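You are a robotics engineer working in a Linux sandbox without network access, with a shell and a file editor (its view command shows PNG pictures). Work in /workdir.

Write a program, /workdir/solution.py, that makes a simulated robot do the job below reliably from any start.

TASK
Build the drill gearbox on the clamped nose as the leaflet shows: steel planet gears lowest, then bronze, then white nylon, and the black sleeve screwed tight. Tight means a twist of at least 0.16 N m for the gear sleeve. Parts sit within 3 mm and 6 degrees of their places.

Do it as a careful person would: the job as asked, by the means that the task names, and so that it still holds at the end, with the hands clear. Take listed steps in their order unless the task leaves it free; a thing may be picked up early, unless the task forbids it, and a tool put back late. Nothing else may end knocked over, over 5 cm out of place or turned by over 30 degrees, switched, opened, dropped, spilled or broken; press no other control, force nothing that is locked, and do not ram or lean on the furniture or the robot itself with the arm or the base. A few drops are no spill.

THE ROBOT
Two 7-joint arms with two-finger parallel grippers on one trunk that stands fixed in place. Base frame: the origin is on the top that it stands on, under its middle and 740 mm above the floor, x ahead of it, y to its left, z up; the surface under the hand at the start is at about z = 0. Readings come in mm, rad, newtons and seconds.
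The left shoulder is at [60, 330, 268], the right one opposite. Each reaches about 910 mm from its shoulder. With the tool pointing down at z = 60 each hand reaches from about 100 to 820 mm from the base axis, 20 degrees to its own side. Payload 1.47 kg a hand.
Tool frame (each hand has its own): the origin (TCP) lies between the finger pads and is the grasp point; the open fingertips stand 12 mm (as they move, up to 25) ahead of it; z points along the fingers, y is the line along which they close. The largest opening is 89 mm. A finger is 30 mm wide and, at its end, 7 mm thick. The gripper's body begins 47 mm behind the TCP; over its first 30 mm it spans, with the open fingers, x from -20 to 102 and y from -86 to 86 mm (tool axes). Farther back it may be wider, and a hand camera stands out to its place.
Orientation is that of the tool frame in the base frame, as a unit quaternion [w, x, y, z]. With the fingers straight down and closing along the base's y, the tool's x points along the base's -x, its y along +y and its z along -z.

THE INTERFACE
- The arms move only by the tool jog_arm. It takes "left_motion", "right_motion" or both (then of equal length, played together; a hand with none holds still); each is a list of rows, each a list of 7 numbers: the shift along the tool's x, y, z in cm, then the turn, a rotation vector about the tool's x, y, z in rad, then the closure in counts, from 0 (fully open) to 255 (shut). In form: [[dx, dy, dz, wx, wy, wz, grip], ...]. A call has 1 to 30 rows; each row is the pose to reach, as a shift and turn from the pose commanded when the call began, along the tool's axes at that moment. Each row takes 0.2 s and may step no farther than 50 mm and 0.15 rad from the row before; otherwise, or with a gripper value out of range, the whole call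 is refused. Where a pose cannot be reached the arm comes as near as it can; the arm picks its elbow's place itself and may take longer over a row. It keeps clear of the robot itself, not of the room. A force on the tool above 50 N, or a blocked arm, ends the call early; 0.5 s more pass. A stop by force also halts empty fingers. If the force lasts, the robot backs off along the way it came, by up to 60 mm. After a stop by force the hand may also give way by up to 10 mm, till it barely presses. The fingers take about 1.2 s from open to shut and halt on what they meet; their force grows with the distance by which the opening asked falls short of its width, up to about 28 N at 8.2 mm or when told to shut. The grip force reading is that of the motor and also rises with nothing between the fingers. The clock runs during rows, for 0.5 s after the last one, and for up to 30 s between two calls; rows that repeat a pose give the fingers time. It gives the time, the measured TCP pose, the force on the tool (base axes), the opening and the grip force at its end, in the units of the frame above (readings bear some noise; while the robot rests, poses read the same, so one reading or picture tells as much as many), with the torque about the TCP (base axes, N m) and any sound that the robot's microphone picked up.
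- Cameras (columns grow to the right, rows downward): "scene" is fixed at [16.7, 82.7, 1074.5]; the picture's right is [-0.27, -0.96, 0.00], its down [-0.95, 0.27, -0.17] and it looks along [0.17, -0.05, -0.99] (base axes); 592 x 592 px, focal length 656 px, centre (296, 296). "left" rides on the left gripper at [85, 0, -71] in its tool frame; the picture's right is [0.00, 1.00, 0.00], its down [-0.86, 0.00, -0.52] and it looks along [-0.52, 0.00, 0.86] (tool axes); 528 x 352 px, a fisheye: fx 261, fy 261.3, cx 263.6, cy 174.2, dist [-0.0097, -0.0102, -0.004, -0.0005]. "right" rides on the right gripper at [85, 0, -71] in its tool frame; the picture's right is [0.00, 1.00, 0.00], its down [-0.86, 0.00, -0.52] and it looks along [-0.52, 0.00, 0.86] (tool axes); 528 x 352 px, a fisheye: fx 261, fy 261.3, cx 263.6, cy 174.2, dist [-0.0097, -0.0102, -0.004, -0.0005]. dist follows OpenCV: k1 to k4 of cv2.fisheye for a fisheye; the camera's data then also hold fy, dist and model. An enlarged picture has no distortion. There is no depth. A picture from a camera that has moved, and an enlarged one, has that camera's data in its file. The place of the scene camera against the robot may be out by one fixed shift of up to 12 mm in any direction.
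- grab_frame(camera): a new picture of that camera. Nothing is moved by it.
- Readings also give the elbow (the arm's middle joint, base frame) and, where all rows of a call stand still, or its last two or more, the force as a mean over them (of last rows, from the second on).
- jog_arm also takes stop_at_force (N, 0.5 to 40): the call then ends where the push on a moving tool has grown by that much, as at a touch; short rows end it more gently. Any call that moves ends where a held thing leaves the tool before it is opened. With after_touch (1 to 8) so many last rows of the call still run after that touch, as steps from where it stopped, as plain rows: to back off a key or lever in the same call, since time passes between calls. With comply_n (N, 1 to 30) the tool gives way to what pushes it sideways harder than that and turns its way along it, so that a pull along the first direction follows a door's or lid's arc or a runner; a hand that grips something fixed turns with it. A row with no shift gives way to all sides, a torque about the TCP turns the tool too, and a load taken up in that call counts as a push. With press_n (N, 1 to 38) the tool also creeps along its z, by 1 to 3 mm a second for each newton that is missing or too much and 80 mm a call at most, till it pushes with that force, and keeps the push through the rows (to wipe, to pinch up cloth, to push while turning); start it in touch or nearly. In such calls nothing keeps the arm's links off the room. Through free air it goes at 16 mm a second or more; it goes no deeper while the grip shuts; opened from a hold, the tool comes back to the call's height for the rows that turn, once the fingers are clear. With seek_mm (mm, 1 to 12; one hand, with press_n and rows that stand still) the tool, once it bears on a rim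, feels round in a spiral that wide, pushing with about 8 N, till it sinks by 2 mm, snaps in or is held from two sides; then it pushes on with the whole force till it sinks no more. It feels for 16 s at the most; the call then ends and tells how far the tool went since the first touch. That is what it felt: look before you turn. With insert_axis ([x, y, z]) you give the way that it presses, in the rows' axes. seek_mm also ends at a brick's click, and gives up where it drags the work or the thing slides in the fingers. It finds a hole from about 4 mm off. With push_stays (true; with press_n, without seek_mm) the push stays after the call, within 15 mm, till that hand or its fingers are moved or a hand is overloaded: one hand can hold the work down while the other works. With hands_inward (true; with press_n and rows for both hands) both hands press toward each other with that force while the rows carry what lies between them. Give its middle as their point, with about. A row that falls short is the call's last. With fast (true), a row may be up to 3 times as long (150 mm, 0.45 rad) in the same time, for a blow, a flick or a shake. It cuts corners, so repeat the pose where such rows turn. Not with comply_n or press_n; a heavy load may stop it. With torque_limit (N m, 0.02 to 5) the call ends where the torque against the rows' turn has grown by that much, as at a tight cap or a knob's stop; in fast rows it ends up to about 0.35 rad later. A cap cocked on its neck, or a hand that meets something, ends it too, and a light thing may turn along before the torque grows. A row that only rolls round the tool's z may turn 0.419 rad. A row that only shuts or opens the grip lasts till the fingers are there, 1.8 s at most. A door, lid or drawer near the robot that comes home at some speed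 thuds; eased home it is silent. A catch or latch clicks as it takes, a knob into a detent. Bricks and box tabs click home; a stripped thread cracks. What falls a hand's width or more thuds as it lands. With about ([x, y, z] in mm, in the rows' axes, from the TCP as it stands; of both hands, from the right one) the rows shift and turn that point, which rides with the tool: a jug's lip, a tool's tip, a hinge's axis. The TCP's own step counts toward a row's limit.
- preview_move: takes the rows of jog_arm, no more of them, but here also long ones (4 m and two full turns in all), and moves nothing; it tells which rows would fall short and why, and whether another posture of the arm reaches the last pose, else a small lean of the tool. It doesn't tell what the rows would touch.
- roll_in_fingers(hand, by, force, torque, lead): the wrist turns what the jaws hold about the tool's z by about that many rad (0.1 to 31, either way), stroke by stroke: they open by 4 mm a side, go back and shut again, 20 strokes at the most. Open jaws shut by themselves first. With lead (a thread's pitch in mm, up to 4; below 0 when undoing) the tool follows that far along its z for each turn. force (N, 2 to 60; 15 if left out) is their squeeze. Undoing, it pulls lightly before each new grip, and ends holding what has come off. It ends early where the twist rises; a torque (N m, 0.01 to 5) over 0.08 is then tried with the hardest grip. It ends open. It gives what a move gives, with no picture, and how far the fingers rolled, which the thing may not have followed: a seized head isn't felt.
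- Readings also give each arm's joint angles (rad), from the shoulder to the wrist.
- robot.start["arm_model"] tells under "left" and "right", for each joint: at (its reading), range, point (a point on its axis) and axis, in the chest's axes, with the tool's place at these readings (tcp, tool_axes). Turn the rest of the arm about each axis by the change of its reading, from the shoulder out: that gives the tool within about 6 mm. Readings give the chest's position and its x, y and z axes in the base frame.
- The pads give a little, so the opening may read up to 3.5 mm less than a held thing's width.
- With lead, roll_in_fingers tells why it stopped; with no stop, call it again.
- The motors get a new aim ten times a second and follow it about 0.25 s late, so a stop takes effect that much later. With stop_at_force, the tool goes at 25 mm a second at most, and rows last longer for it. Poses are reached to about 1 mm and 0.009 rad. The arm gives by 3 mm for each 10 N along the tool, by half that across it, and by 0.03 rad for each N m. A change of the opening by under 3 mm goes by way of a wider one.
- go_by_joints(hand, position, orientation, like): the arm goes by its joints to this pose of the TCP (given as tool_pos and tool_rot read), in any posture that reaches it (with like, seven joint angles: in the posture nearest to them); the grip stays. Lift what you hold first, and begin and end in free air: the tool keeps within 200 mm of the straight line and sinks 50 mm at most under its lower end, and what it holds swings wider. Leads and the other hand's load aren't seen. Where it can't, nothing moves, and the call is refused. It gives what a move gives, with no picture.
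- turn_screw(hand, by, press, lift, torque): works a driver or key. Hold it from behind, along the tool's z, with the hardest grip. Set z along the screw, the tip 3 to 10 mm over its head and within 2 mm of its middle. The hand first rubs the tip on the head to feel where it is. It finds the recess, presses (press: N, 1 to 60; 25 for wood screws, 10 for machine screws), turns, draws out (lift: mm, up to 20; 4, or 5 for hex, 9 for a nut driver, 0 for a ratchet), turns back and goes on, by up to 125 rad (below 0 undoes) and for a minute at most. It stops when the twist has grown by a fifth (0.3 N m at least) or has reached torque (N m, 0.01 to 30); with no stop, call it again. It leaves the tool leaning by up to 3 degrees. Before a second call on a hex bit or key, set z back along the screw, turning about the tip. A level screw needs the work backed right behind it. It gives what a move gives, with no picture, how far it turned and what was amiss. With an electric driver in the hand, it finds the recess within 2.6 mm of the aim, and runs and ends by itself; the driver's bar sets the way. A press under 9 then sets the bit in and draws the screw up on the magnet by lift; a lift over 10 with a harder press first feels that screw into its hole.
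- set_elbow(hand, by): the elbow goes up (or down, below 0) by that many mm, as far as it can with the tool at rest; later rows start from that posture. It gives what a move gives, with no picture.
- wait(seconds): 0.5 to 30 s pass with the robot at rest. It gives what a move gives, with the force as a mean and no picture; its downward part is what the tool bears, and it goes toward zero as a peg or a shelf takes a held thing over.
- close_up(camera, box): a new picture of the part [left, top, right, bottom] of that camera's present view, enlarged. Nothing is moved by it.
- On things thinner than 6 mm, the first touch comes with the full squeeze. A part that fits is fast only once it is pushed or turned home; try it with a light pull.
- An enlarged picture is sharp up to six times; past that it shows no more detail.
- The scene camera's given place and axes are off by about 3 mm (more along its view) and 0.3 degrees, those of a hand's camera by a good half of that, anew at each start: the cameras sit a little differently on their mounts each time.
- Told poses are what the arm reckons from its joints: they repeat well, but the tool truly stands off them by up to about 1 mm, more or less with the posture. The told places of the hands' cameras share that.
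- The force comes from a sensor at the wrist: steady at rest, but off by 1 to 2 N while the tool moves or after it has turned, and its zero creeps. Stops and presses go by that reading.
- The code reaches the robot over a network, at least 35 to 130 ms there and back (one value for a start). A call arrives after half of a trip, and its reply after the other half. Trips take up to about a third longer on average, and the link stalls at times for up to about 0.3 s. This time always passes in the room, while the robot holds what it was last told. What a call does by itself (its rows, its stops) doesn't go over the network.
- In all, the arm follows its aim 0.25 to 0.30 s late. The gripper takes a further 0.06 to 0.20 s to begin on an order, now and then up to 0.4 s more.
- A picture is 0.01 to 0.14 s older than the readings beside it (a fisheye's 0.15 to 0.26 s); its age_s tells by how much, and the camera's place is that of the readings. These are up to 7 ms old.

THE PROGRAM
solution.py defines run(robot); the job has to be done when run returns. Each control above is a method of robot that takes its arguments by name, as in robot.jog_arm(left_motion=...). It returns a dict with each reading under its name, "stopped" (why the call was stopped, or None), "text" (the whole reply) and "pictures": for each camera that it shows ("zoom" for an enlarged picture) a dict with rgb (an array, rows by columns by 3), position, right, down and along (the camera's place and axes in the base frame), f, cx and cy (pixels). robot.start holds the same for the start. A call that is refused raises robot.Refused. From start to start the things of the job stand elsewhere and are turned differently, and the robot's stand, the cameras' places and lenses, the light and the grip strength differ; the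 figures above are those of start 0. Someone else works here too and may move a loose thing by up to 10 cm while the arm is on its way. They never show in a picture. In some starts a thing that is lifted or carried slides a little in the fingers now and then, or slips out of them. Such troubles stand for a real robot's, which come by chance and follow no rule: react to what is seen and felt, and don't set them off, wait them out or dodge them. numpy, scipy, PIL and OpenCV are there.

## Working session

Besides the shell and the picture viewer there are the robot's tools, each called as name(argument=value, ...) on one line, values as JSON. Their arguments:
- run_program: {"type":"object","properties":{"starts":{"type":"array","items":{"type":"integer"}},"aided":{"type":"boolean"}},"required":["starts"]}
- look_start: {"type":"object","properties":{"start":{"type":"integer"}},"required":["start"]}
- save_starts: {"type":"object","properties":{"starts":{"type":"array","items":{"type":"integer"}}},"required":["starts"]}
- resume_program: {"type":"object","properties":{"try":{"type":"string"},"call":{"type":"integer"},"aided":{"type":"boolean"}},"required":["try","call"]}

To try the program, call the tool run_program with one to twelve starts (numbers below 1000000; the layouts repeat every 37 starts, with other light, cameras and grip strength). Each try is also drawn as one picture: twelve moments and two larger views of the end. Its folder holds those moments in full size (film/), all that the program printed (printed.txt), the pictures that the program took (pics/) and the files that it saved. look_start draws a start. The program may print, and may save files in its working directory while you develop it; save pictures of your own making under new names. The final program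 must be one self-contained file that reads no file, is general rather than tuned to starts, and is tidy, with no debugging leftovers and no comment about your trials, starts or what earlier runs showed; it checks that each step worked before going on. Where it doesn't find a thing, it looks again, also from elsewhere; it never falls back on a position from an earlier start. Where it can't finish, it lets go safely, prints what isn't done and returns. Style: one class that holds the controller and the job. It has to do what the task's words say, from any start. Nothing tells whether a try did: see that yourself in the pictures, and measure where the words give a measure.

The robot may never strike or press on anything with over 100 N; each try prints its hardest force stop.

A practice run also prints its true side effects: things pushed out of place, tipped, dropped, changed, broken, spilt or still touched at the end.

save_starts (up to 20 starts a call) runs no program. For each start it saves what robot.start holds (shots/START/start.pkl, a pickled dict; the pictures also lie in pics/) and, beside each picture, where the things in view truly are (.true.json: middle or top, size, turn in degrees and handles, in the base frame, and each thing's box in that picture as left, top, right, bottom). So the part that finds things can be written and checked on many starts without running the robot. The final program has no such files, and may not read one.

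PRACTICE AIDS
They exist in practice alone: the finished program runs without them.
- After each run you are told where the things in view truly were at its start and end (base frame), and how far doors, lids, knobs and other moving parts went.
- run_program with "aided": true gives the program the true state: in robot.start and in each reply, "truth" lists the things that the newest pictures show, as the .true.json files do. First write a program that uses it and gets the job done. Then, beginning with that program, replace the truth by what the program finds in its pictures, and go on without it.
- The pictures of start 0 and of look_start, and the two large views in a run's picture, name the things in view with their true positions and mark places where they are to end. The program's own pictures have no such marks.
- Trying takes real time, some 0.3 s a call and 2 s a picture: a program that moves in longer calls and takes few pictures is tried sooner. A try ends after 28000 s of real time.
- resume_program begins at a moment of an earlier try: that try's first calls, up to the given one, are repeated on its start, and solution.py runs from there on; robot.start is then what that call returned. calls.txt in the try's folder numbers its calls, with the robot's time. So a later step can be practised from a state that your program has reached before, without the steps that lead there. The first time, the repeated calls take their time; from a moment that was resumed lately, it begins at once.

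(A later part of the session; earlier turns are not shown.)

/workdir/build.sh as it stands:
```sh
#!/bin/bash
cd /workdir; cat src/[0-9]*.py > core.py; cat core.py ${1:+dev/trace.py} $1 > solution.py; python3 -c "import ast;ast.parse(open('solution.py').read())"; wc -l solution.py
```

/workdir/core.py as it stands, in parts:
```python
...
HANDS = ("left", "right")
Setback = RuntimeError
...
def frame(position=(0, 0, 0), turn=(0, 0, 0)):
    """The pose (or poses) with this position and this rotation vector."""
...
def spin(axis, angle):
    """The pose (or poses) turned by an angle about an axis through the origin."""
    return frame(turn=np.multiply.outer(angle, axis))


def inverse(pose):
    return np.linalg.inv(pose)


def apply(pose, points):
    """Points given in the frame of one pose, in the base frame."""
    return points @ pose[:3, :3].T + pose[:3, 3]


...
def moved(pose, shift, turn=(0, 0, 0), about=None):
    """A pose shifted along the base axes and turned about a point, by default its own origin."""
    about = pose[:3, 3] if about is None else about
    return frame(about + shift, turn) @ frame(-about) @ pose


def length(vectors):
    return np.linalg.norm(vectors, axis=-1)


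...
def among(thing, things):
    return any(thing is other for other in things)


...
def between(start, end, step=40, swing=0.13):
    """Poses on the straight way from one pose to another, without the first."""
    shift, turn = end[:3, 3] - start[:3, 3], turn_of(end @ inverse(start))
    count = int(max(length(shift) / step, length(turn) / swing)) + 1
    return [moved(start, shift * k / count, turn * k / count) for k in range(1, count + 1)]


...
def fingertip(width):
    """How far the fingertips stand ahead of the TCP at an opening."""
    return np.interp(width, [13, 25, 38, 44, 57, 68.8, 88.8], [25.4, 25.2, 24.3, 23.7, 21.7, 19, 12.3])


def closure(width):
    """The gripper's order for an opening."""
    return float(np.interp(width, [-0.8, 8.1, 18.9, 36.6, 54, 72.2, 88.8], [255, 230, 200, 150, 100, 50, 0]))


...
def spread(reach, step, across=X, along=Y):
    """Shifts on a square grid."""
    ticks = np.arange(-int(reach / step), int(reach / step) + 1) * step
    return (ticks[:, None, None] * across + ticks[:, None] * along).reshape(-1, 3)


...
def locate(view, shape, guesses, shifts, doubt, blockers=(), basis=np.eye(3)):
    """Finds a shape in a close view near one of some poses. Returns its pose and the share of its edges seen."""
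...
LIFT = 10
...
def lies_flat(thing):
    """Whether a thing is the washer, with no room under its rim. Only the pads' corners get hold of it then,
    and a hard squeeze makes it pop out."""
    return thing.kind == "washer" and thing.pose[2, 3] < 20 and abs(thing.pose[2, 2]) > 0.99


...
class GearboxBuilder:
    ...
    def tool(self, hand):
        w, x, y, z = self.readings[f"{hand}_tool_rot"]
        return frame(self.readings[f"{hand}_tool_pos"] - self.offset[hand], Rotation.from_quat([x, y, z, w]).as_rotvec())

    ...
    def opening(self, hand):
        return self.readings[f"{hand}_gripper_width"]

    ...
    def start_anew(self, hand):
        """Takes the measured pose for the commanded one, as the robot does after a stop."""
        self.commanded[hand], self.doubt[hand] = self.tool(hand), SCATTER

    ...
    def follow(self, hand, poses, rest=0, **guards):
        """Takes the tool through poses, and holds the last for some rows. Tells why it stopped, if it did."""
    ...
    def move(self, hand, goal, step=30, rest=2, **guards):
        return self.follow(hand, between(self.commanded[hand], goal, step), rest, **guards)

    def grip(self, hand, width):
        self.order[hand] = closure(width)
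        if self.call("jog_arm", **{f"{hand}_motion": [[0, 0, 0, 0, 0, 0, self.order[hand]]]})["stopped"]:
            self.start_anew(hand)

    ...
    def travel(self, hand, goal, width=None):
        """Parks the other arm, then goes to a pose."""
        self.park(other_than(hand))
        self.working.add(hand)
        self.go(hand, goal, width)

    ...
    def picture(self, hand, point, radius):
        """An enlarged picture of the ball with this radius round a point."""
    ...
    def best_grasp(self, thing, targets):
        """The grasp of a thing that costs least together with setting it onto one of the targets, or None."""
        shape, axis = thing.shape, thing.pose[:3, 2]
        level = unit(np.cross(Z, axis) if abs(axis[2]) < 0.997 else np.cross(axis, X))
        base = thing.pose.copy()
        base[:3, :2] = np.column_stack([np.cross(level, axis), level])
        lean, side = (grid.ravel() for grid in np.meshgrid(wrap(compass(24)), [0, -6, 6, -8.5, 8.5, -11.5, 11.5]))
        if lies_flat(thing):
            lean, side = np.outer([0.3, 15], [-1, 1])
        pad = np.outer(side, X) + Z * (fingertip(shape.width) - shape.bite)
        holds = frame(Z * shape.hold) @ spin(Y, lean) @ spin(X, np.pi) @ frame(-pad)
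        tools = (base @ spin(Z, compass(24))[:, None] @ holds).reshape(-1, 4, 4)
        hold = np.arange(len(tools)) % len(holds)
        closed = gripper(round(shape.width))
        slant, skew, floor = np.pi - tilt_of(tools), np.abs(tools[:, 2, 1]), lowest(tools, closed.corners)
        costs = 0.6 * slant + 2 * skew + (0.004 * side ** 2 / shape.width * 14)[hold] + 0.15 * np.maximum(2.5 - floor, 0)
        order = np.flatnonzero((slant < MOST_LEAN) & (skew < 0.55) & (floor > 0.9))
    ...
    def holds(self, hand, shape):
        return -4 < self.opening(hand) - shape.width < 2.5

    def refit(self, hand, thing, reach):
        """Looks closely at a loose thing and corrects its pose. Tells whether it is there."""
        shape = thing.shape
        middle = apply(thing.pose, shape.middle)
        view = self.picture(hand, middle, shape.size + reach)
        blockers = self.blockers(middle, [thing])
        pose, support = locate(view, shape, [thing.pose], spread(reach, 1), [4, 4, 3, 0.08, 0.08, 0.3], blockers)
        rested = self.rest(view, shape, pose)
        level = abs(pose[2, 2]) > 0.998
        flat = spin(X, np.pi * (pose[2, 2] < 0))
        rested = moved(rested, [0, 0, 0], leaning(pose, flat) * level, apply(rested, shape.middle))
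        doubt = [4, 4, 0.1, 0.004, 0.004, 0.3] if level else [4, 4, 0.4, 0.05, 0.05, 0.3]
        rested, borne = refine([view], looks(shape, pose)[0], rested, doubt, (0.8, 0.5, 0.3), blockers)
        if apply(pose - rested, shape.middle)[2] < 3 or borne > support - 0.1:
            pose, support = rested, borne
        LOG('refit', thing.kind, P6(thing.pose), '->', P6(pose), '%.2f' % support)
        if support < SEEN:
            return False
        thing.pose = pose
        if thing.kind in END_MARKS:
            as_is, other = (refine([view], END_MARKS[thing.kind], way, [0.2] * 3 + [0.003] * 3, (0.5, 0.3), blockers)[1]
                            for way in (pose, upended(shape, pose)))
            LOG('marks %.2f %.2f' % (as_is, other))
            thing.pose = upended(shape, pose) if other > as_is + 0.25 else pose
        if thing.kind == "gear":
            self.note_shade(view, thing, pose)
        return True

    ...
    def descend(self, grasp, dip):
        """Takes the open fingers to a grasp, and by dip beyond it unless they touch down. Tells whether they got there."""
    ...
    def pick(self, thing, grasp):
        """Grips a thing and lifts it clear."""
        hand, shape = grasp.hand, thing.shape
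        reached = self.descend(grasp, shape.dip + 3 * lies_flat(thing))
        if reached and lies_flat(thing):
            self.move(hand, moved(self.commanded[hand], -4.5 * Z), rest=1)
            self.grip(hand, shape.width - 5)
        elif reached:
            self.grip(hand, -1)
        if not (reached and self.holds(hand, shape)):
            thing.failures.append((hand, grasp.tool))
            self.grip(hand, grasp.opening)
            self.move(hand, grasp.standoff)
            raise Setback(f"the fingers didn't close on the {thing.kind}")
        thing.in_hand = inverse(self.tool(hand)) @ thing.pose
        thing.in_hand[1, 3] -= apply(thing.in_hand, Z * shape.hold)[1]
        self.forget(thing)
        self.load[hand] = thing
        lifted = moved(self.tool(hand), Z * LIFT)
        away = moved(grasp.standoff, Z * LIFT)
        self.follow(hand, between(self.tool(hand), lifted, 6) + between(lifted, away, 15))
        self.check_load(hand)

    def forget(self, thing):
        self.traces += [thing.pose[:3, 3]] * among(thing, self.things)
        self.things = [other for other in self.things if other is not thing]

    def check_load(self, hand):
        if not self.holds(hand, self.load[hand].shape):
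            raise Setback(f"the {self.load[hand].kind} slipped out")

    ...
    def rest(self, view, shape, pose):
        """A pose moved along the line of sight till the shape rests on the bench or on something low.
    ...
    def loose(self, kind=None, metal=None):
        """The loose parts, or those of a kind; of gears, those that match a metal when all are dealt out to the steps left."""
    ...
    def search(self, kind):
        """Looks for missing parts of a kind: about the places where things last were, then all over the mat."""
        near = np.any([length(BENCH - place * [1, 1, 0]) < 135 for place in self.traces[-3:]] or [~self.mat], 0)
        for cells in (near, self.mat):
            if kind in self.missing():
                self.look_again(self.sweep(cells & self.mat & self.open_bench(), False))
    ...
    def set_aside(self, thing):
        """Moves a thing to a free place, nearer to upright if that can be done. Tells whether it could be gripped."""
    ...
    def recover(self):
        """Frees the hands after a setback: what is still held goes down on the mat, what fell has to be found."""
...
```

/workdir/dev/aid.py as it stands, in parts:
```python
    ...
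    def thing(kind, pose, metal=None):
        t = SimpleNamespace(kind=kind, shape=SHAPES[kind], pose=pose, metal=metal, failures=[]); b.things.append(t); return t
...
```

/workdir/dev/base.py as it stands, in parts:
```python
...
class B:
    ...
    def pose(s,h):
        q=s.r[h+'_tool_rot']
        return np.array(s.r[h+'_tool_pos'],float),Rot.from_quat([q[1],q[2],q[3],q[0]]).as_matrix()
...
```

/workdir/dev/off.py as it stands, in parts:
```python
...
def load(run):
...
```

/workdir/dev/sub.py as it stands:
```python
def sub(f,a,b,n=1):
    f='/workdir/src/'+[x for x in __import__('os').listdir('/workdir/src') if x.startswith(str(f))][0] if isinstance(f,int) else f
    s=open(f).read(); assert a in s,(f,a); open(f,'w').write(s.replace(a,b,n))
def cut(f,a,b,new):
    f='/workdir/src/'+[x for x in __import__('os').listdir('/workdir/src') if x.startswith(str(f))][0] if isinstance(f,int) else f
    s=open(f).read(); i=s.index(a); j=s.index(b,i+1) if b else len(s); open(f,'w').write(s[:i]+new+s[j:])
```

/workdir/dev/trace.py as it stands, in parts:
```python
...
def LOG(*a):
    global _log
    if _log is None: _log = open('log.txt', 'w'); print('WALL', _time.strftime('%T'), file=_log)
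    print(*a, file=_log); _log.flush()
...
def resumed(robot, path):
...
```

```bash
cd /workdir && cat > dev/ed.py <<'EOF'
from sub import *
sub(7, '''            self.move(hand, moved(self.commanded[hand], -4.5 * Z), rest=1)
            self.grip(hand, shape.width - 5)
''', '''            self.move(hand, moved(self.commanded[hand], -9 * Z), step=4, rest=1)
            self.grip(hand, shape.width - 4.5)
            self.move(hand, moved(self.commanded[hand], 11 * Z), step=3, rest=1)
''')
sub(7, "np.outer([0.3, 15], [-1, 1])", "np.outer([0.3, 13.5], [-1, 1])")
sub(5, '''Only the pads' corners get hold of it then,
    and a hard squeeze makes it pop out."""''', '''Only the pads' corners get hold of it then,
    pressed onto the mat, and a hard squeeze makes it pop out."""''')
EOF
./py ed.py; cat > dev/p1.py <<'EOF'
def run(robot):
    b = resumed(robot,'053_start87/s00'); b.working={'right'}; h='right'
    w=b.loose('washer')[0]; w.pose=frame([106.9,109.1,0.1])
    for k in range(10):
        try:
            if not among(w,b.things): b.things.append(w); b.load={h:None for h in HANDS}
            w.pose=frame(w.pose[:3,3]*[1,1,0]); w.failures=[(h,t) for h,t in w.failures][-2:]
            LOG('RESULT',b.set_aside(w))
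        except Setback as e:
            LOG('RESULT',e)
            if 'slipped' in str(e) and length((b.tool(h)-w.pose)[:2,3])>50: b.recover(); b.search('washer'); w=b.loose('washer')[0]
EOF
./build.sh dev/p1.py
```

```text
2123 solution.py
```

resume_program(try="057_start87", call=185)

```text
start 87: the program ran to its end; ended at 583 s after 167 calls; force stops 0; side effects: none; picture: runs/064_start87/film.png
truly, at the start (base frame, mm): output spindle middle [210.0, 96.0, 27.0], turned 33.0 degrees; steel planet gear middle [23.0, -141.0, 5.0], turned 39.0 degrees; steel planet gear middle [161.0, -45.0, 5.0], turned -10.0 degrees; steel planet gear middle [284.0, 22.0, 5.0], turned -108.0 degrees; planet carrier middle [106.0, -127.0, 11.0], turned 77.0 degrees; bronze planet gear middle [82.0, -79.0, 5.0], turned 33.0 degrees; bronze planet gear middle [452.0, 140.0, 5.0], turned -105.0 degrees; bronze planet gear middle [44.0, -103.0, 5.0], turned 90.0 degrees; planet carrier middle [409.0, -99.0, 11.0], turned 158.0 degrees; nylon planet gear middle [280.0, 178.0, 5.0], turned 162.0 degrees; nylon planet gear middle [154.0, -10.0, 5.0], turned 139.0 degrees; nylon planet gear middle [323.0, -128.0, 5.0], turned -121.0 degrees; ring gear middle [340.0, 36.0, 22.0], turned -17.0 degrees; thrust washer middle [325.0, -213.0, 27.0], turned 85.0 degrees; drill motor middle [314.0, -377.0, 35.0], turned 19.0 degrees; gear sleeve middle [380.0, 192.0, 29.0], turned 75.0 degrees
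truly, at the end (base frame, mm): output spindle middle [210.0, 96.0, 27.0], turned 33.0 degrees; steel planet gear middle [161.0, -45.0, 5.0], turned -10.0 degrees; steel planet gear middle [284.0, 22.0, 5.0], turned -108.0 degrees; planet carrier middle [106.0, -127.0, 11.0], turned 77.0 degrees; bronze planet gear middle [452.0, 140.0, 5.0], turned -105.0 degrees; planet carrier middle [409.0, -99.0, 11.0], turned 158.0 degrees; nylon planet gear middle [280.0, 178.0, 5.0], turned 162.0 degrees; nylon planet gear middle [154.0, -10.0, 5.0], turned 139.0 degrees; nylon planet gear middle [323.0, -128.0, 5.0], turned -121.0 degrees; ring gear middle [340.0, 36.0, 22.0], turned -17.0 degrees; thrust washer middle [116.0, 127.0, 1.0], turned 146.0 degrees; drill motor middle [314.0, -377.0, 35.0], turned 19.0 degrees; gear sleeve middle [380.0, 192.0, 29.0], turned 75.0 degrees; thumb nut middle [200.0, -646.0, 139.0], turned -90.0 degrees; thumb nut middle [200.0, -574.0, 139.0], turned -90.0 degrees; end bracket middle [200.0, -610.0, 129.0], turned -90.0 degrees
```

```bash
cd /workdir; grep "RESULT" runs/064_start87/log.txt | cut -c1-150
```

```text
RESULT the fingers didn't close on the washer
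RESULT the fingers didn't close on the washer
RESULT the fingers didn't close on the washer
RESULT the fingers didn't close on the washer
RESULT the fingers didn't close on the washer
RESULT the fingers didn't close on the washer
RESULT the washer slipped out
RESULT False
RESULT False
RESULT False
```

```bash
cd /workdir; grep -v "prev" runs/064_start87/log.txt | cut -c1-180 | sed -n 1,48p
```

```text
WALL 14:27:19
plan washer [106.9 109.1 0.0|tilt 0.0 yaw 0] 0.9s ('right', 'cost 1.23', '[103.2 105.4 29.1|tilt 17.2 yaw 45]', 53.0)
  #2 jog_ r n8 1.0s [110.3 112.1 109.0|tilt 17.3 yaw 45] F [0.1, -0.1, 0.0] Tz -0.01 w 52.7 0.0 q3 0.62 q6 1.08 
  #5 jog_ r n5 0.7s [110.1 112.1 62.9|tilt 17.3 yaw 45] F [-0.1, -0.3, -0.5] Tz -0.01 w 52.7 0.1 q3 0.59 q6 0.96 
refit washer [106.9 109.1 0.0|tilt 0.0 yaw 0] -> [106.9 109.1 0.0|tilt 0.4 yaw 1] 0.91
plan washer [106.9 109.1 0.0|tilt 0.4 yaw 1] 0.9s ('right', 'cost 1.26', '[102.4 106.2 29.1|tilt 17.0 yaw 30]', 53.0)
  #8 jog_ r n7 0.9s [111.6 110.6 62.6|tilt 17.3 yaw 30] F [0.1, -0.1, 0.2] Tz 0.0 w 52.7 0.0 q3 0.57 q6 0.88 
  #9 jog_ r n2 0.5s [105.0 108.1 39.5|tilt 17.1 yaw 30] F [-0.1, -0.1, 0.4] Tz 0.0 w 52.7 0.1 q3 0.56 q6 0.81 
  #10 jog_ r n5 0.8s [101.3 106.1 25.5|tilt 17.0 yaw 30] F [0.7, -0.9, 1.3] Tz -0.02 w 53.3 0.8 q3 0.55 q6 0.77 ['stopped in row 5 : TOUCH']
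  #11 jog_ r n4 0.7s [100.5 107.0 25.0|tilt 16.8 yaw 30] F [-2.0, -6.3, 19.9] Tz -0.13 w 54.9 5.1 q3 0.55 q6 0.77 
  #12 jog_ r n1 1.5s [102.0 108.6 26.7|tilt 16.5 yaw 30] F [-1.1, -7.8, 25.7] Tz -0.05 w 41.9 9.4 q3 0.55 q6 0.78 
  #13 jog_ r n5 1.4s [101.0 106.3 28.2|tilt 16.9 yaw 30] F [0.0, -0.1, -0.6] Tz -0.01 w 52.1 1.1 q3 0.55 q6 0.78 ['stopped in row 5 : the held thing left the tool']
  #14 jog_ r n1 0.6s [101.0 106.3 28.2|tilt 16.8 yaw 30] F [0.1, 0.0, -0.4] Tz -0.01 w 52.7 0.0 q3 0.55 q6 0.78 
  #15 jog_ r n4 0.6s [111.7 111.3 63.3|tilt 16.8 yaw 30] F [0.5, -0.3, -0.3] Tz -0.02 w 52.7 0.1 q3 0.57 q6 0.88 
RESULT the fingers didn't close on the washer
plan washer [106.9 109.1 0.0|tilt 0.0 yaw 0] 0.7s ('right', 'cost 1.22', '[101.8 107.7 29.1|tilt 17.2 yaw 15]', 53.0)
  #17 jog_ r n6 0.8s [112.2 110.8 109.3|tilt 17.1 yaw 15] F [0.4, -0.1, -0.5] Tz -0.02 w 52.7 0.2 q3 0.58 q6 0.93 
  #20 jog_ r n5 0.8s [111.4 110.7 62.5|tilt 17.1 yaw 15] F [-0.1, 0.0, -0.5] Tz 0.0 w 52.7 0.3 q3 0.55 q6 0.80 
refit washer [106.9 109.1 0.0|tilt 0.0 yaw 0] -> [103.0 112.5 -0.2|tilt 0.2 yaw 2] 1.00
plan washer [103.0 112.5 -0.2|tilt 0.2 yaw 2] 0.6s ('right', 'cost 1.26', '[97.6 112.4 28.9|tilt 17.0 yaw 0]', 53.0)
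  #23 jog_ r n7 0.9s [107.9 112.4 62.4|tilt 17.0 yaw 0] F [0.2, -0.1, -0.7] Tz 0.0 w 52.7 0.0 q3 0.55 q6 0.70 
  #24 jog_ r n2 0.5s [100.9 112.2 39.7|tilt 17.0 yaw 0] F [0.5, 0.2, -0.2] Tz 0.01 w 52.7 0.1 q3 0.54 q6 0.63 
  #25 jog_ r n5 0.7s [97.0 113.2 25.5|tilt 16.9 yaw 0] F [-0.3, -0.5, 1.0] Tz -0.01 w 52.7 0.1 q3 0.52 q6 0.59 ['stopped in row 5 : TOUCH']
  #26 jog_ r n4 0.7s [96.7 114.1 25.0|tilt 16.7 yaw 0] F [-1.5, -5.7, 18.9] Tz -0.06 w 54.9 5.6 q3 0.52 q6 0.59 
  #27 jog_ r n1 1.1s [97.6 115.7 26.7|tilt 16.7 yaw 0] F [-1.6, -5.3, 22.6] Tz -0.05 w 41.9 9.0 q3 0.52 q6 0.59 
  #28 jog_ r n5 1.2s [97.4 114.1 28.2|tilt 17.0 yaw 0] F [0.5, 0.6, 2.4] Tz 0.0 w 38.8 0.5 q3 0.53 q6 0.59 
  #29 jog_ r n1 0.6s [97.2 113.0 27.3|tilt 17.1 yaw 0] F [-0.1, -0.3, -0.5] Tz -0.01 w 52.7 0.0 q3 0.53 q6 0.59 
  #30 jog_ r n4 0.6s [107.6 113.4 62.0|tilt 17.1 yaw 0] F [-0.1, -0.4, -0.6] Tz -0.01 w 52.7 0.1 q3 0.55 q6 0.69 
RESULT the fingers didn't close on the washer
plan washer [103.0 112.5 -0.0|tilt 0.0 yaw 0] 0.8s ('right', 'cost 1.23', '[98.4 115.1 29.1|tilt 17.2 yaw -30]', 53.0)
  #32 jog_ r n8 0.9s [107.4 110.3 108.3|tilt 17.0 yaw -30] F [-0.3, 0.0, -0.4] Tz -0.01 w 52.7 0.0 q3 0.53 q6 0.65 
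  #35 jog_ r n5 0.7s [106.8 109.9 62.6|tilt 17.2 yaw -30] F [-0.1, -0.2, 0.1] Tz -0.02 w 52.7 0.1 q3 0.53 q6 0.49 
refit washer [103.0 112.5 -0.0|tilt 0.0 yaw 0] -> [103.1 117.4 0.1|tilt 0.2 yaw 1] 0.92
plan washer [103.1 117.4 0.1|tilt 0.2 yaw 1] 0.7s ('right', 'cost 1.23', '[99.3 121.1 29.2|tilt 17.2 yaw -45]', 53.0)
  #38 jog_ r n7 0.9s [107.0 113.9 62.5|tilt 17.3 yaw -45] F [0.0, -0.4, -0.5] Tz -0.01 w 52.7 0.1 q3 0.52 q6 0.39 
  #39 jog_ r n2 0.5s [101.6 119.7 39.8|tilt 17.3 yaw -45] F [-0.5, -0.4, -0.4] Tz -0.03 w 52.7 0.1 q3 0.51 q6 0.31 
  #40 jog_ r n5 0.8s [99.1 122.3 25.7|tilt 17.3 yaw -45] F [0.3, 0.5, 1.0] Tz 0.03 w 52.7 0.1 q3 0.49 q6 0.27 ['stopped in row 5 : TOUCH']
  #41 jog_ r n4 0.7s [99.5 123.2 25.1|tilt 17.2 yaw -45] F [-1.2, -5.2, 20.4] Tz 0.07 w 55.2 6.7 q3 0.49 q6 0.28 
  #42 jog_ r n1 1.2s [100.2 124.4 26.9|tilt 16.8 yaw -45] F [-1.4, -5.6, 21.9] Tz -0.03 w 41.9 7.4 q3 0.48 q6 0.28 
  #43 jog_ r n5 1.3s [99.4 122.9 28.0|tilt 17.1 yaw -45] F [0.5, 1.3, 2.4] Tz 0.03 w 39.7 1.3 q3 0.49 q6 0.27 
  #44 jog_ r n1 0.5s [99.0 122.1 27.4|tilt 17.1 yaw -45] F [0.4, 0.3, 0.0] Tz 0.02 w 52.4 0.0 q3 0.49 q6 0.27 
  #45 jog_ r n4 0.7s [107.5 113.7 62.2|tilt 17.1 yaw -45] F [0.2, 0.1, -0.3] Tz 0.01 w 52.7 0.0 q3 0.52 q6 0.38 
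RESULT the fingers didn't close on the washer
plan washer [103.1 117.4 0.0|tilt 0.0 yaw 0] 0.9s ('right', 'cost 1.24', '[108.2 118.8 29.1|tilt 17.2 yaw 15]', 53.0)
  #47 jog_ r n15 1.6s [99.0 116.7 108.5|tilt 17.0 yaw 15] F [0.1, 0.3, 0.1] Tz -0.02 w 52.4 0.1 q3 0.50 q6 0.71 
  #50 jog_ r n5 0.7s [98.4 116.4 62.4|tilt 17.0 yaw 15] F [0.3, 0.2, 0.0] Tz -0.01 w 52.4 0.1 q3 0.46 q6 0.62 
refit washer [103.1 117.4 0.0|tilt 0.0 yaw 0] -> [103.2 117.4 -0.1|tilt 0.4 yaw 1] 0.93
plan washer [103.2 117.4 -0.1|tilt 0.4 yaw 1] 0.6s ('right', 'cost 1.22', '[108.1 118.7 29.1|tilt 17.6 yaw 15]', 53.0)
```

```bash
cd /workdir && cat > dev/p1.py <<'EOF'
def run(robot):
    b = resumed(robot,'053_start87/s00'); b.working={'right'}; h='right'
    w=b.loose('washer')[0]; w.pose=frame([106.9,109.1,0.1])
    V=[(0.3,13,0,43.3),(0.3,13,3,43.3),(0,0,0,43.3),(0,0,3,43.3),(0.3,13,3,42.7),(0.3,13,3,43.9),(0,0,5,42.7),(0.15,12,3,43.3)]
    for k in range(24):
        lean,side,deep,order=V[k%8]
        def tool(): return frame(w.pose[:3,3]*[1,1,0]+Z*0.6)@spin(Z,0.6+0.3*(k//8-1))@spin(Y,lean)@spin(X,np.pi)@frame(-(side*X+Z*(fingertip(44)+2)))
        t=tool(); b.order[h]=closure(53); b.move(h,t@frame(-Z*35),rest=3) if k else b.travel(h,t@frame(-Z*35),53)
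        b.start_anew(h)
        if not b.refit(h,w,12): LOG('LOST'); break
        t=tool(); g=SimpleNamespace(hand=h,tool=t,standoff=t@frame(-Z*35),opening=53)
        b.descend(g,8.4)
        if deep: b.move(h,moved(b.commanded[h],-deep*Z),step=4,rest=1)
        b.grip(h,order)
        r=b.readings; a=(b.opening(h),r['right_finger_force'],r['right_wrist_force']); inh=inverse(b.tool(h))@w.pose
        st=b.follow(h,between(b.commanded[h],moved(b.commanded[h],Z*(deep+4)),1.5)+[moved(b.commanded[h],Z*z) for z in (11,15,20,25,25,25)]); b.start_anew(h)
        exp=b.tool(h)@inh; v=b.picture(h,exp[:3,3],30)
        pose,sup=locate(v,w.shape,[exp],spread(3,0.6),[2,2,0.3,0.03,0.06,0.3])
        ok=sup>0.6
        LOG('TRY',V[k%8],a,b.opening(h),b.readings['right_finger_force'],'%.2f'%sup,'OK' if ok else 'no',st)
        if ok: b.move(h,moved(b.commanded[h],-Z*25),step=3,rest=1,stop_at_force=3)
        b.grip(h,53); b.move(h,t@frame(-Z*35),rest=3); b.start_anew(h)
EOF
./build.sh dev/p1.py
```

```text
2134 solution.py
```

resume_program(try="057_start87", call=185)

```text
start 87: the program crashed; ended at 564 s after 180 calls; force stops 0; side effects: none; picture: runs/065_start87/film.png
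truly, at the start (base frame, mm): output spindle middle [210.0, 96.0, 27.0], turned 33.0 degrees; steel planet gear middle [23.0, -141.0, 5.0], turned 39.0 degrees; steel planet gear middle [161.0, -45.0, 5.0], turned -10.0 degrees; steel planet gear middle [284.0, 22.0, 5.0], turned -108.0 degrees; planet carrier middle [106.0, -127.0, 11.0], turned 77.0 degrees; bronze planet gear middle [82.0, -79.0, 5.0], turned 33.0 degrees; bronze planet gear middle [452.0, 140.0, 5.0], turned -105.0 degrees; bronze planet gear middle [44.0, -103.0, 5.0], turned 90.0 degrees; planet carrier middle [409.0, -99.0, 11.0], turned 158.0 degrees; nylon planet gear middle [280.0, 178.0, 5.0], turned 162.0 degrees; nylon planet gear middle [154.0, -10.0, 5.0], turned 139.0 degrees; nylon planet gear middle [323.0, -128.0, 5.0], turned -121.0 degrees; ring gear middle [340.0, 36.0, 22.0], turned -17.0 degrees; thrust washer middle [325.0, -213.0, 27.0], turned 85.0 degrees; drill motor middle [314.0, -377.0, 35.0], turned 19.0 degrees; gear sleeve middle [380.0, 192.0, 29.0], turned 75.0 degrees
truly, at the end (base frame, mm): output spindle middle [210.0, 96.0, 27.0], turned 33.0 degrees; steel planet gear middle [161.0, -45.0, 5.0], turned -10.0 degrees; steel planet gear middle [284.0, 22.0, 5.0], turned -108.0 degrees; planet carrier middle [106.0, -127.0, 11.0], turned 77.0 degrees; bronze planet gear middle [452.0, 140.0, 5.0], turned -105.0 degrees; planet carrier middle [409.0, -99.0, 11.0], turned 158.0 degrees; nylon planet gear middle [280.0, 178.0, 5.0], turned 162.0 degrees; nylon planet gear middle [154.0, -10.0, 5.0], turned 139.0 degrees; nylon planet gear middle [323.0, -128.0, 5.0], turned -121.0 degrees; ring gear middle [340.0, 36.0, 22.0], turned -17.0 degrees;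 thrust washer middle [95.0, 130.0, 1.0], turned 145.0 degrees; drill motor middle [314.0, -377.0, 35.0], turned 19.0 degrees; gear sleeve middle [380.0, 192.0, 29.0], turned 75.0 degrees; link plate middle [145.0, 660.0, 7.0], turned -86.0 degrees; battery shell middle [150.0, 825.0, 27.0], turned -90.0 degrees; battery cell middle [250.0, 950.0, 22.0], turned 90.0 degrees
Traceback (most recent call last):
  File "solution.py", line 2124, in run
    b.descend(g,8.4)
    ~~~~~~~~~^^^^^^^
  File "solution.py", line 1328, in descend
    self.go(hand, grasp.standoff)
    ~~~~~~~^^^^^^^^^^^^^^^^^^^^^^
  File "solution.py", line 971, in go
    raise Setback("there is no free way for the hand")
RuntimeError: there is no free way for the hand
```

```bash
cd /workdir; grep "TRY\|LOST" runs/065_start87/log.txt | sort -s -k2,5 | cut -c1-150
```

```text
TRY (0, 0, 0, 43.3) (43.7, 0.3, [-0.4, 0.4, 2.8]) 43.1 0.1 0.09 no None
TRY (0, 0, 0, 43.3) (43.7, 0.7, [-0.1, 0.2, 3.4]) 43.1 0.1 0.10 no None
TRY (0, 0, 3, 43.3) (44.3, 0.1, [-0.2, -0.3, -0.3]) 43.1 0.0 0.09 no None
TRY (0, 0, 3, 43.3) (42.8, 2.3, [-1.1, -0.6, 8.7]) 45.9 0.1 1.00 OK stopped in row 6 (right hand): the held thing left the tool; the commanded pose is
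TRY (0, 0, 5, 42.7) (45.0, 5.0, [-0.7, -3.8, 14.7]) 42.8 0.1 0.98 OK stopped in row 6 (right hand): the held thing left the tool; the commanded pose i
TRY (0, 0, 5, 42.7) (43.7, 4.7, [-1.6, -2.7, 13.2]) 41.9 0.0 0.94 OK stopped in row 7 (right hand): the held thing left the tool; the commanded pose i
TRY (0.15, 12, 3, 43.3) (44.3, 1.8, [-0.9, 1.8, 7.8]) 43.1 0.1 0.06 no None
TRY (0.15, 12, 3, 43.3) (43.1, 2.7, [-0.8, -0.3, 8.4]) 46.5 0.0 1.00 OK stopped in row 5 (right hand): the held thing left the tool; the commanded pos
TRY (0.3, 13, 0, 43.3) (43.7, 0.9, [0.5, -0.9, 3.5]) 43.1 0.0 0.05 no None
TRY (0.3, 13, 0, 43.3) (43.1, 0.9, [-0.8, 0.5, 2.2]) 42.8 0.1 0.05 no None
TRY (0.3, 13, 0, 43.3) (43.7, 0.0, [-0.1, -0.4, 0.1]) 43.7 0.0 0.46 no out of reach
TRY (0.3, 13, 3, 42.7) (44.0, 4.0, [-0.7, -1.3, 10.3]) 42.5 0.1 1.00 OK stopped in row 6 (right hand): the held thing left the tool; the commanded pos
TRY (0.3, 13, 3, 42.7) (42.5, 3.0, [-0.3, -1.1, 9.0]) 45.6 0.2 1.00 OK stopped in row 6 (right hand): the held thing left the tool; the commanded pose
TRY (0.3, 13, 3, 43.3) (41.9, 0.0, [0.1, -0.1, 1.2]) 43.1 0.1 0.04 no None
TRY (0.3, 13, 3, 43.3) (44.3, 3.3, [-1.0, -1.7, 10.0]) 46.5 0.0 1.00 OK stopped in row 5 (right hand): the held thing left the tool; the commanded pos
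TRY (0.3, 13, 3, 43.9) (44.3, 2.7, [-1.0, -0.7, 9.4]) 43.1 0.1 1.00 OK stopped in row 5 (right hand): the held thing left the tool; the commanded pose
TRY (0.3, 13, 3, 43.9) (44.3, 2.7, [-0.8, -1.6, 9.4]) 43.1 0.1 1.00 OK stopped in row 5 (right hand): the held thing left the tool; the commanded pose
```

```bash
cd /workdir && cat > dev/ed.py <<'EOF'
from sub import *
cut(7, '''        reached = self.descend(grasp, shape.dip + 3''', '''    def forget(''', '''        flat = lies_flat(thing)
        reached = self.descend(grasp, shape.dip + 3 * flat)
        if reached and flat:
            self.move(hand, moved(self.commanded[hand], -9 * Z), step=4, rest=1)
        if reached:
            self.grip(hand, shape.width - 4.2 if flat else -1)
        if not (reached and self.holds(hand, shape)):
            thing.failures.append((hand, grasp.tool))
            self.grip(hand, grasp.opening)
            self.move(hand, grasp.standoff)
            raise Setback(f"the fingers didn't close on the {thing.kind}")
        thing.in_hand = inverse(self.tool(hand)) @ thing.pose
        thing.in_hand[1, 3] -= apply(thing.in_hand, Z * shape.hold)[1]
        self.forget(thing)
        self.load[hand] = thing
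        lifted = moved(self.tool(hand), Z * LIFT)
        away = moved(grasp.standoff, Z * LIFT)
        rise = between(self.commanded[hand], lifted, 3) if flat else between(self.tool(hand), lifted, 6)
        self.follow(hand, rise + between(lifted, away, 15))
        self.check_load(hand)

''')
sub(7, "np.outer([0.3, 13.5], [-1, 1])", "np.outer([0.3, 13], [-1, 1])")
sub(7, "        rested = self.rest(view, shape, pose)\n", "        rested = self.rest(view, shape, pose)\n")
EOF
./py ed.py; cat > dev/p1.py <<'EOF'
def run(robot):
    b = resumed(robot,'053_start87/s00'); b.working={'right'}; h='right'
    w=b.loose('washer')[0]; w.pose=frame([106.9,109.1,0.1])
    for k in range(10):
        try:
            if not among(w,b.things): b.things.append(w); b.load={h:None for h in HANDS}
            w.pose=frame(w.pose[:3,3]*[1,1,0]); w.failures=[(h,t) for h,t in w.failures][-2:]
            LOG('RESULT',b.set_aside(w))
        except Setback as e:
            LOG('RESULT',e)
            if 'slipped' in str(e) and length((b.tool(h)-w.pose)[:2,3])>50: b.recover(); b.search('washer'); w=b.loose('washer')[0]
EOF
./build.sh dev/p1.py
```

```text
2123 solution.py
```

resume_program(try="057_start87", call=185)

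```text
start 87: the program ran to its end; ended at 617 s after 191 calls; force stops 0; side effects: none; picture: runs/066_start87/film.png
truly, at the start (base frame, mm): output spindle middle [210.0, 96.0, 27.0], turned 33.0 degrees; steel planet gear middle [23.0, -141.0, 5.0], turned 39.0 degrees; steel planet gear middle [161.0, -45.0, 5.0], turned -10.0 degrees; steel planet gear middle [284.0, 22.0, 5.0], turned -108.0 degrees; planet carrier middle [106.0, -127.0, 11.0], turned 77.0 degrees; bronze planet gear middle [82.0, -79.0, 5.0], turned 33.0 degrees; bronze planet gear middle [452.0, 140.0, 5.0], turned -105.0 degrees; bronze planet gear middle [44.0, -103.0, 5.0], turned 90.0 degrees; planet carrier middle [409.0, -99.0, 11.0], turned 158.0 degrees; nylon planet gear middle [280.0, 178.0, 5.0], turned 162.0 degrees; nylon planet gear middle [154.0, -10.0, 5.0], turned 139.0 degrees; nylon planet gear middle [323.0, -128.0, 5.0], turned -121.0 degrees; ring gear middle [340.0, 36.0, 22.0], turned -17.0 degrees; thrust washer middle [325.0, -213.0, 27.0], turned 85.0 degrees; drill motor middle [314.0, -377.0, 35.0], turned 19.0 degrees; gear sleeve middle [380.0, 192.0, 29.0], turned 75.0 degrees
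truly, at the end (base frame, mm): output spindle middle [210.0, 96.0, 27.0], turned 33.0 degrees; steel planet gear middle [161.0, -45.0, 5.0], turned -10.0 degrees; steel planet gear middle [284.0, 22.0, 5.0], turned -108.0 degrees; planet carrier middle [106.0, -127.0, 11.0], turned 77.0 degrees; bronze planet gear middle [452.0, 140.0, 5.0], turned -105.0 degrees; planet carrier middle [409.0, -99.0, 11.0], turned 158.0 degrees; nylon planet gear middle [280.0, 178.0, 5.0], turned 162.0 degrees; nylon planet gear middle [154.0, -10.0, 5.0], turned 139.0 degrees; nylon planet gear middle [323.0, -128.0, 5.0], turned -121.0 degrees; ring gear middle [340.0, 36.0, 22.0], turned -17.0 degrees; thrust washer middle [120.0, 113.0, 1.0], turned 155.0 degrees; drill motor middle [314.0, -377.0, 35.0], turned 19.0 degrees; gear sleeve middle [380.0, 192.0, 29.0], turned 75.0 degrees; thumb nut middle [200.0, -646.0, 139.0], turned -90.0 degrees; thumb nut middle [200.0, -574.0, 139.0], turned -90.0 degrees; end bracket middle [200.0, -610.0, 129.0], turned -90.0 degrees
```

```bash
cd /workdir; grep -B2 "RESULT" runs/066_start87/log.txt | cut -c1-170
```

```text
  #12 jog_ r n1 1.8s [102.6 108.2 26.7|tilt 16.4 yaw 30] F [-1.1, -7.1, 24.7] Tz -0.02 w 41.9 5.6 q3 0.55 q6 0.77 
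  #13 jog_ r n10 1.3s [103.0 107.2 30.8|tilt 16.7 yaw 30] F [0.3, 0.2, 0.8] Tz -0.01 w 39.7 0.0 q3 0.55 q6 0.78 ['stopped in row 7 : the held thing left the tool']
RESULT the washer slipped out
--
  #25 jog_ r n1 1.8s [100.1 113.1 26.6|tilt 16.4 yaw 0] F [-1.6, -5.9, 23.4] Tz -0.04 w 41.9 6.1 q3 0.51 q6 0.59 
  #26 jog_ r n10 1.5s [99.9 112.3 30.6|tilt 16.9 yaw 0] F [0.1, 0.1, 0.5] Tz 0.01 w 39.7 0.0 q3 0.52 q6 0.61 ['stopped in row 7 : the held thing left the tool']
RESULT the washer slipped out
--
  #38 jog_ r n1 1.1s [101.4 117.3 26.8|tilt 16.8 yaw -45] F [-3.4, -7.8, 24.0] Tz 0.11 w 42.5 6.4 q3 0.47 q6 0.28 
  #39 jog_ r n10 1.1s [101.5 116.6 31.5|tilt 16.9 yaw -45] F [-0.1, 0.3, 0.1] Tz 0.01 w 39.7 0.0 q3 0.48 q6 0.28 ['stopped in row 7 : the held thing left the tool']
RESULT the washer slipped out
--
  #52 jog_ r n1 0.8s [109.1 116.7 26.7|tilt 17.2 yaw 15] F [-0.5, -5.7, 24.0] Tz 0.02 w 42.5 7.6 q3 0.27 q6 0.53 
  #53 jog_ r n10 1.1s [109.1 115.2 29.7|tilt 17.2 yaw 15] F [-0.1, 0.1, 0.3] Tz -0.01 w 39.7 0.1 q3 0.27 q6 0.54 ['stopped in row 7 : the held thing left the tool']
RESULT the washer slipped out
--
  #63 jog_ r n1 0.9s [108.7 119.4 26.8|tilt 17.6 yaw 15] F [-0.8, -5.2, 21.1] Tz 0.0 w 42.5 7.7 q3 0.28 q6 0.54 
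  #64 jog_ r n10 1.1s [109.0 119.2 31.1|tilt 17.6 yaw 15] F [0.1, 0.2, -0.5] Tz 0.0 w 39.7 0.1 q3 0.28 q6 0.55 ['stopped in row 7 : the held thing left the tool']
RESULT the washer slipped out
--
  #74 jog_ r n1 0.9s [109.7 122.3 27.1|tilt 17.6 yaw 15] F [-0.3, -6.4, 23.7] Tz 0.05 w 41.5 8.4 q3 0.29 q6 0.55 
  #75 jog_ r n10 1.3s [110.0 120.1 29.6|tilt 17.7 yaw 15] F [-0.3, 0.3, -0.2] Tz -0.02 w 49.3 1.9 q3 0.29 q6 0.55 ['stopped in row 7 : the held thing left the tool']
RESULT the washer slipped out
--
  #85 jog_ r n1 0.8s [110.6 125.5 27.0|tilt 18.0 yaw 15] F [-1.3, -4.8, 22.8] Tz 0.0 w 41.9 8.8 q3 0.30 q6 0.56 
  #86 jog_ r n10 1.2s [111.5 125.0 30.5|tilt 17.9 yaw 15] F [0.4, 0.0, 0.1] Tz 0.01 w 54.2 0.4 q3 0.30 q6 0.56 ['stopped in row 7 : the held thing left the tool']
RESULT the washer slipped out
--
  #96 jog_ r n1 0.9s [110.1 129.4 27.0|tilt 17.4 yaw 15] F [-0.6, -3.8, 20.7] Tz 0.02 w 41.9 7.8 q3 0.31 q6 0.56 
  #97 jog_ r n11 1.6s [111.1 127.4 28.5|tilt 17.4 yaw 15] F [0.0, 0.0, 0.2] Tz 0.0 w 39.7 0.1 q3 0.31 q6 0.56 ['stopped in row 7 : the held thing left the tool']
RESULT the washer slipped out
--
  #107 jog_ r n1 1.6s [104.1 134.1 26.9|tilt 16.9 yaw -45] F [0.1, -7.7, 23.7] Tz 0.02 w 42.8 6.3 q3 0.44 q6 0.29 
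  #108 jog_ r n10 2.1s [103.4 132.1 29.1|tilt 17.2 yaw -45] F [-0.1, -0.3, -0.2] Tz -0.01 w 39.7 0.0 q3 0.45 q6 0.30 ['stopped in row 7 : the held thing left the tool']
RESULT the washer slipped out
--
  #123 prev r n8 0.4s [110.6 119.6 74.3|tilt 15.7 yaw -53] F [-0.2, 0.1, 0.1] Tz 0.0 w 39.1 0.0 q3 0.39 q6 0.39 ['ok']
  #124 jog_ r n11 1.7s [107.9 69.8 57.0|tilt 16.6 yaw -13] F [0.3, 0.3, -0.1] Tz 0.01 w 39.1 0.2 q3 0.42 q6 0.59 
RESULT the washer slipped out
```

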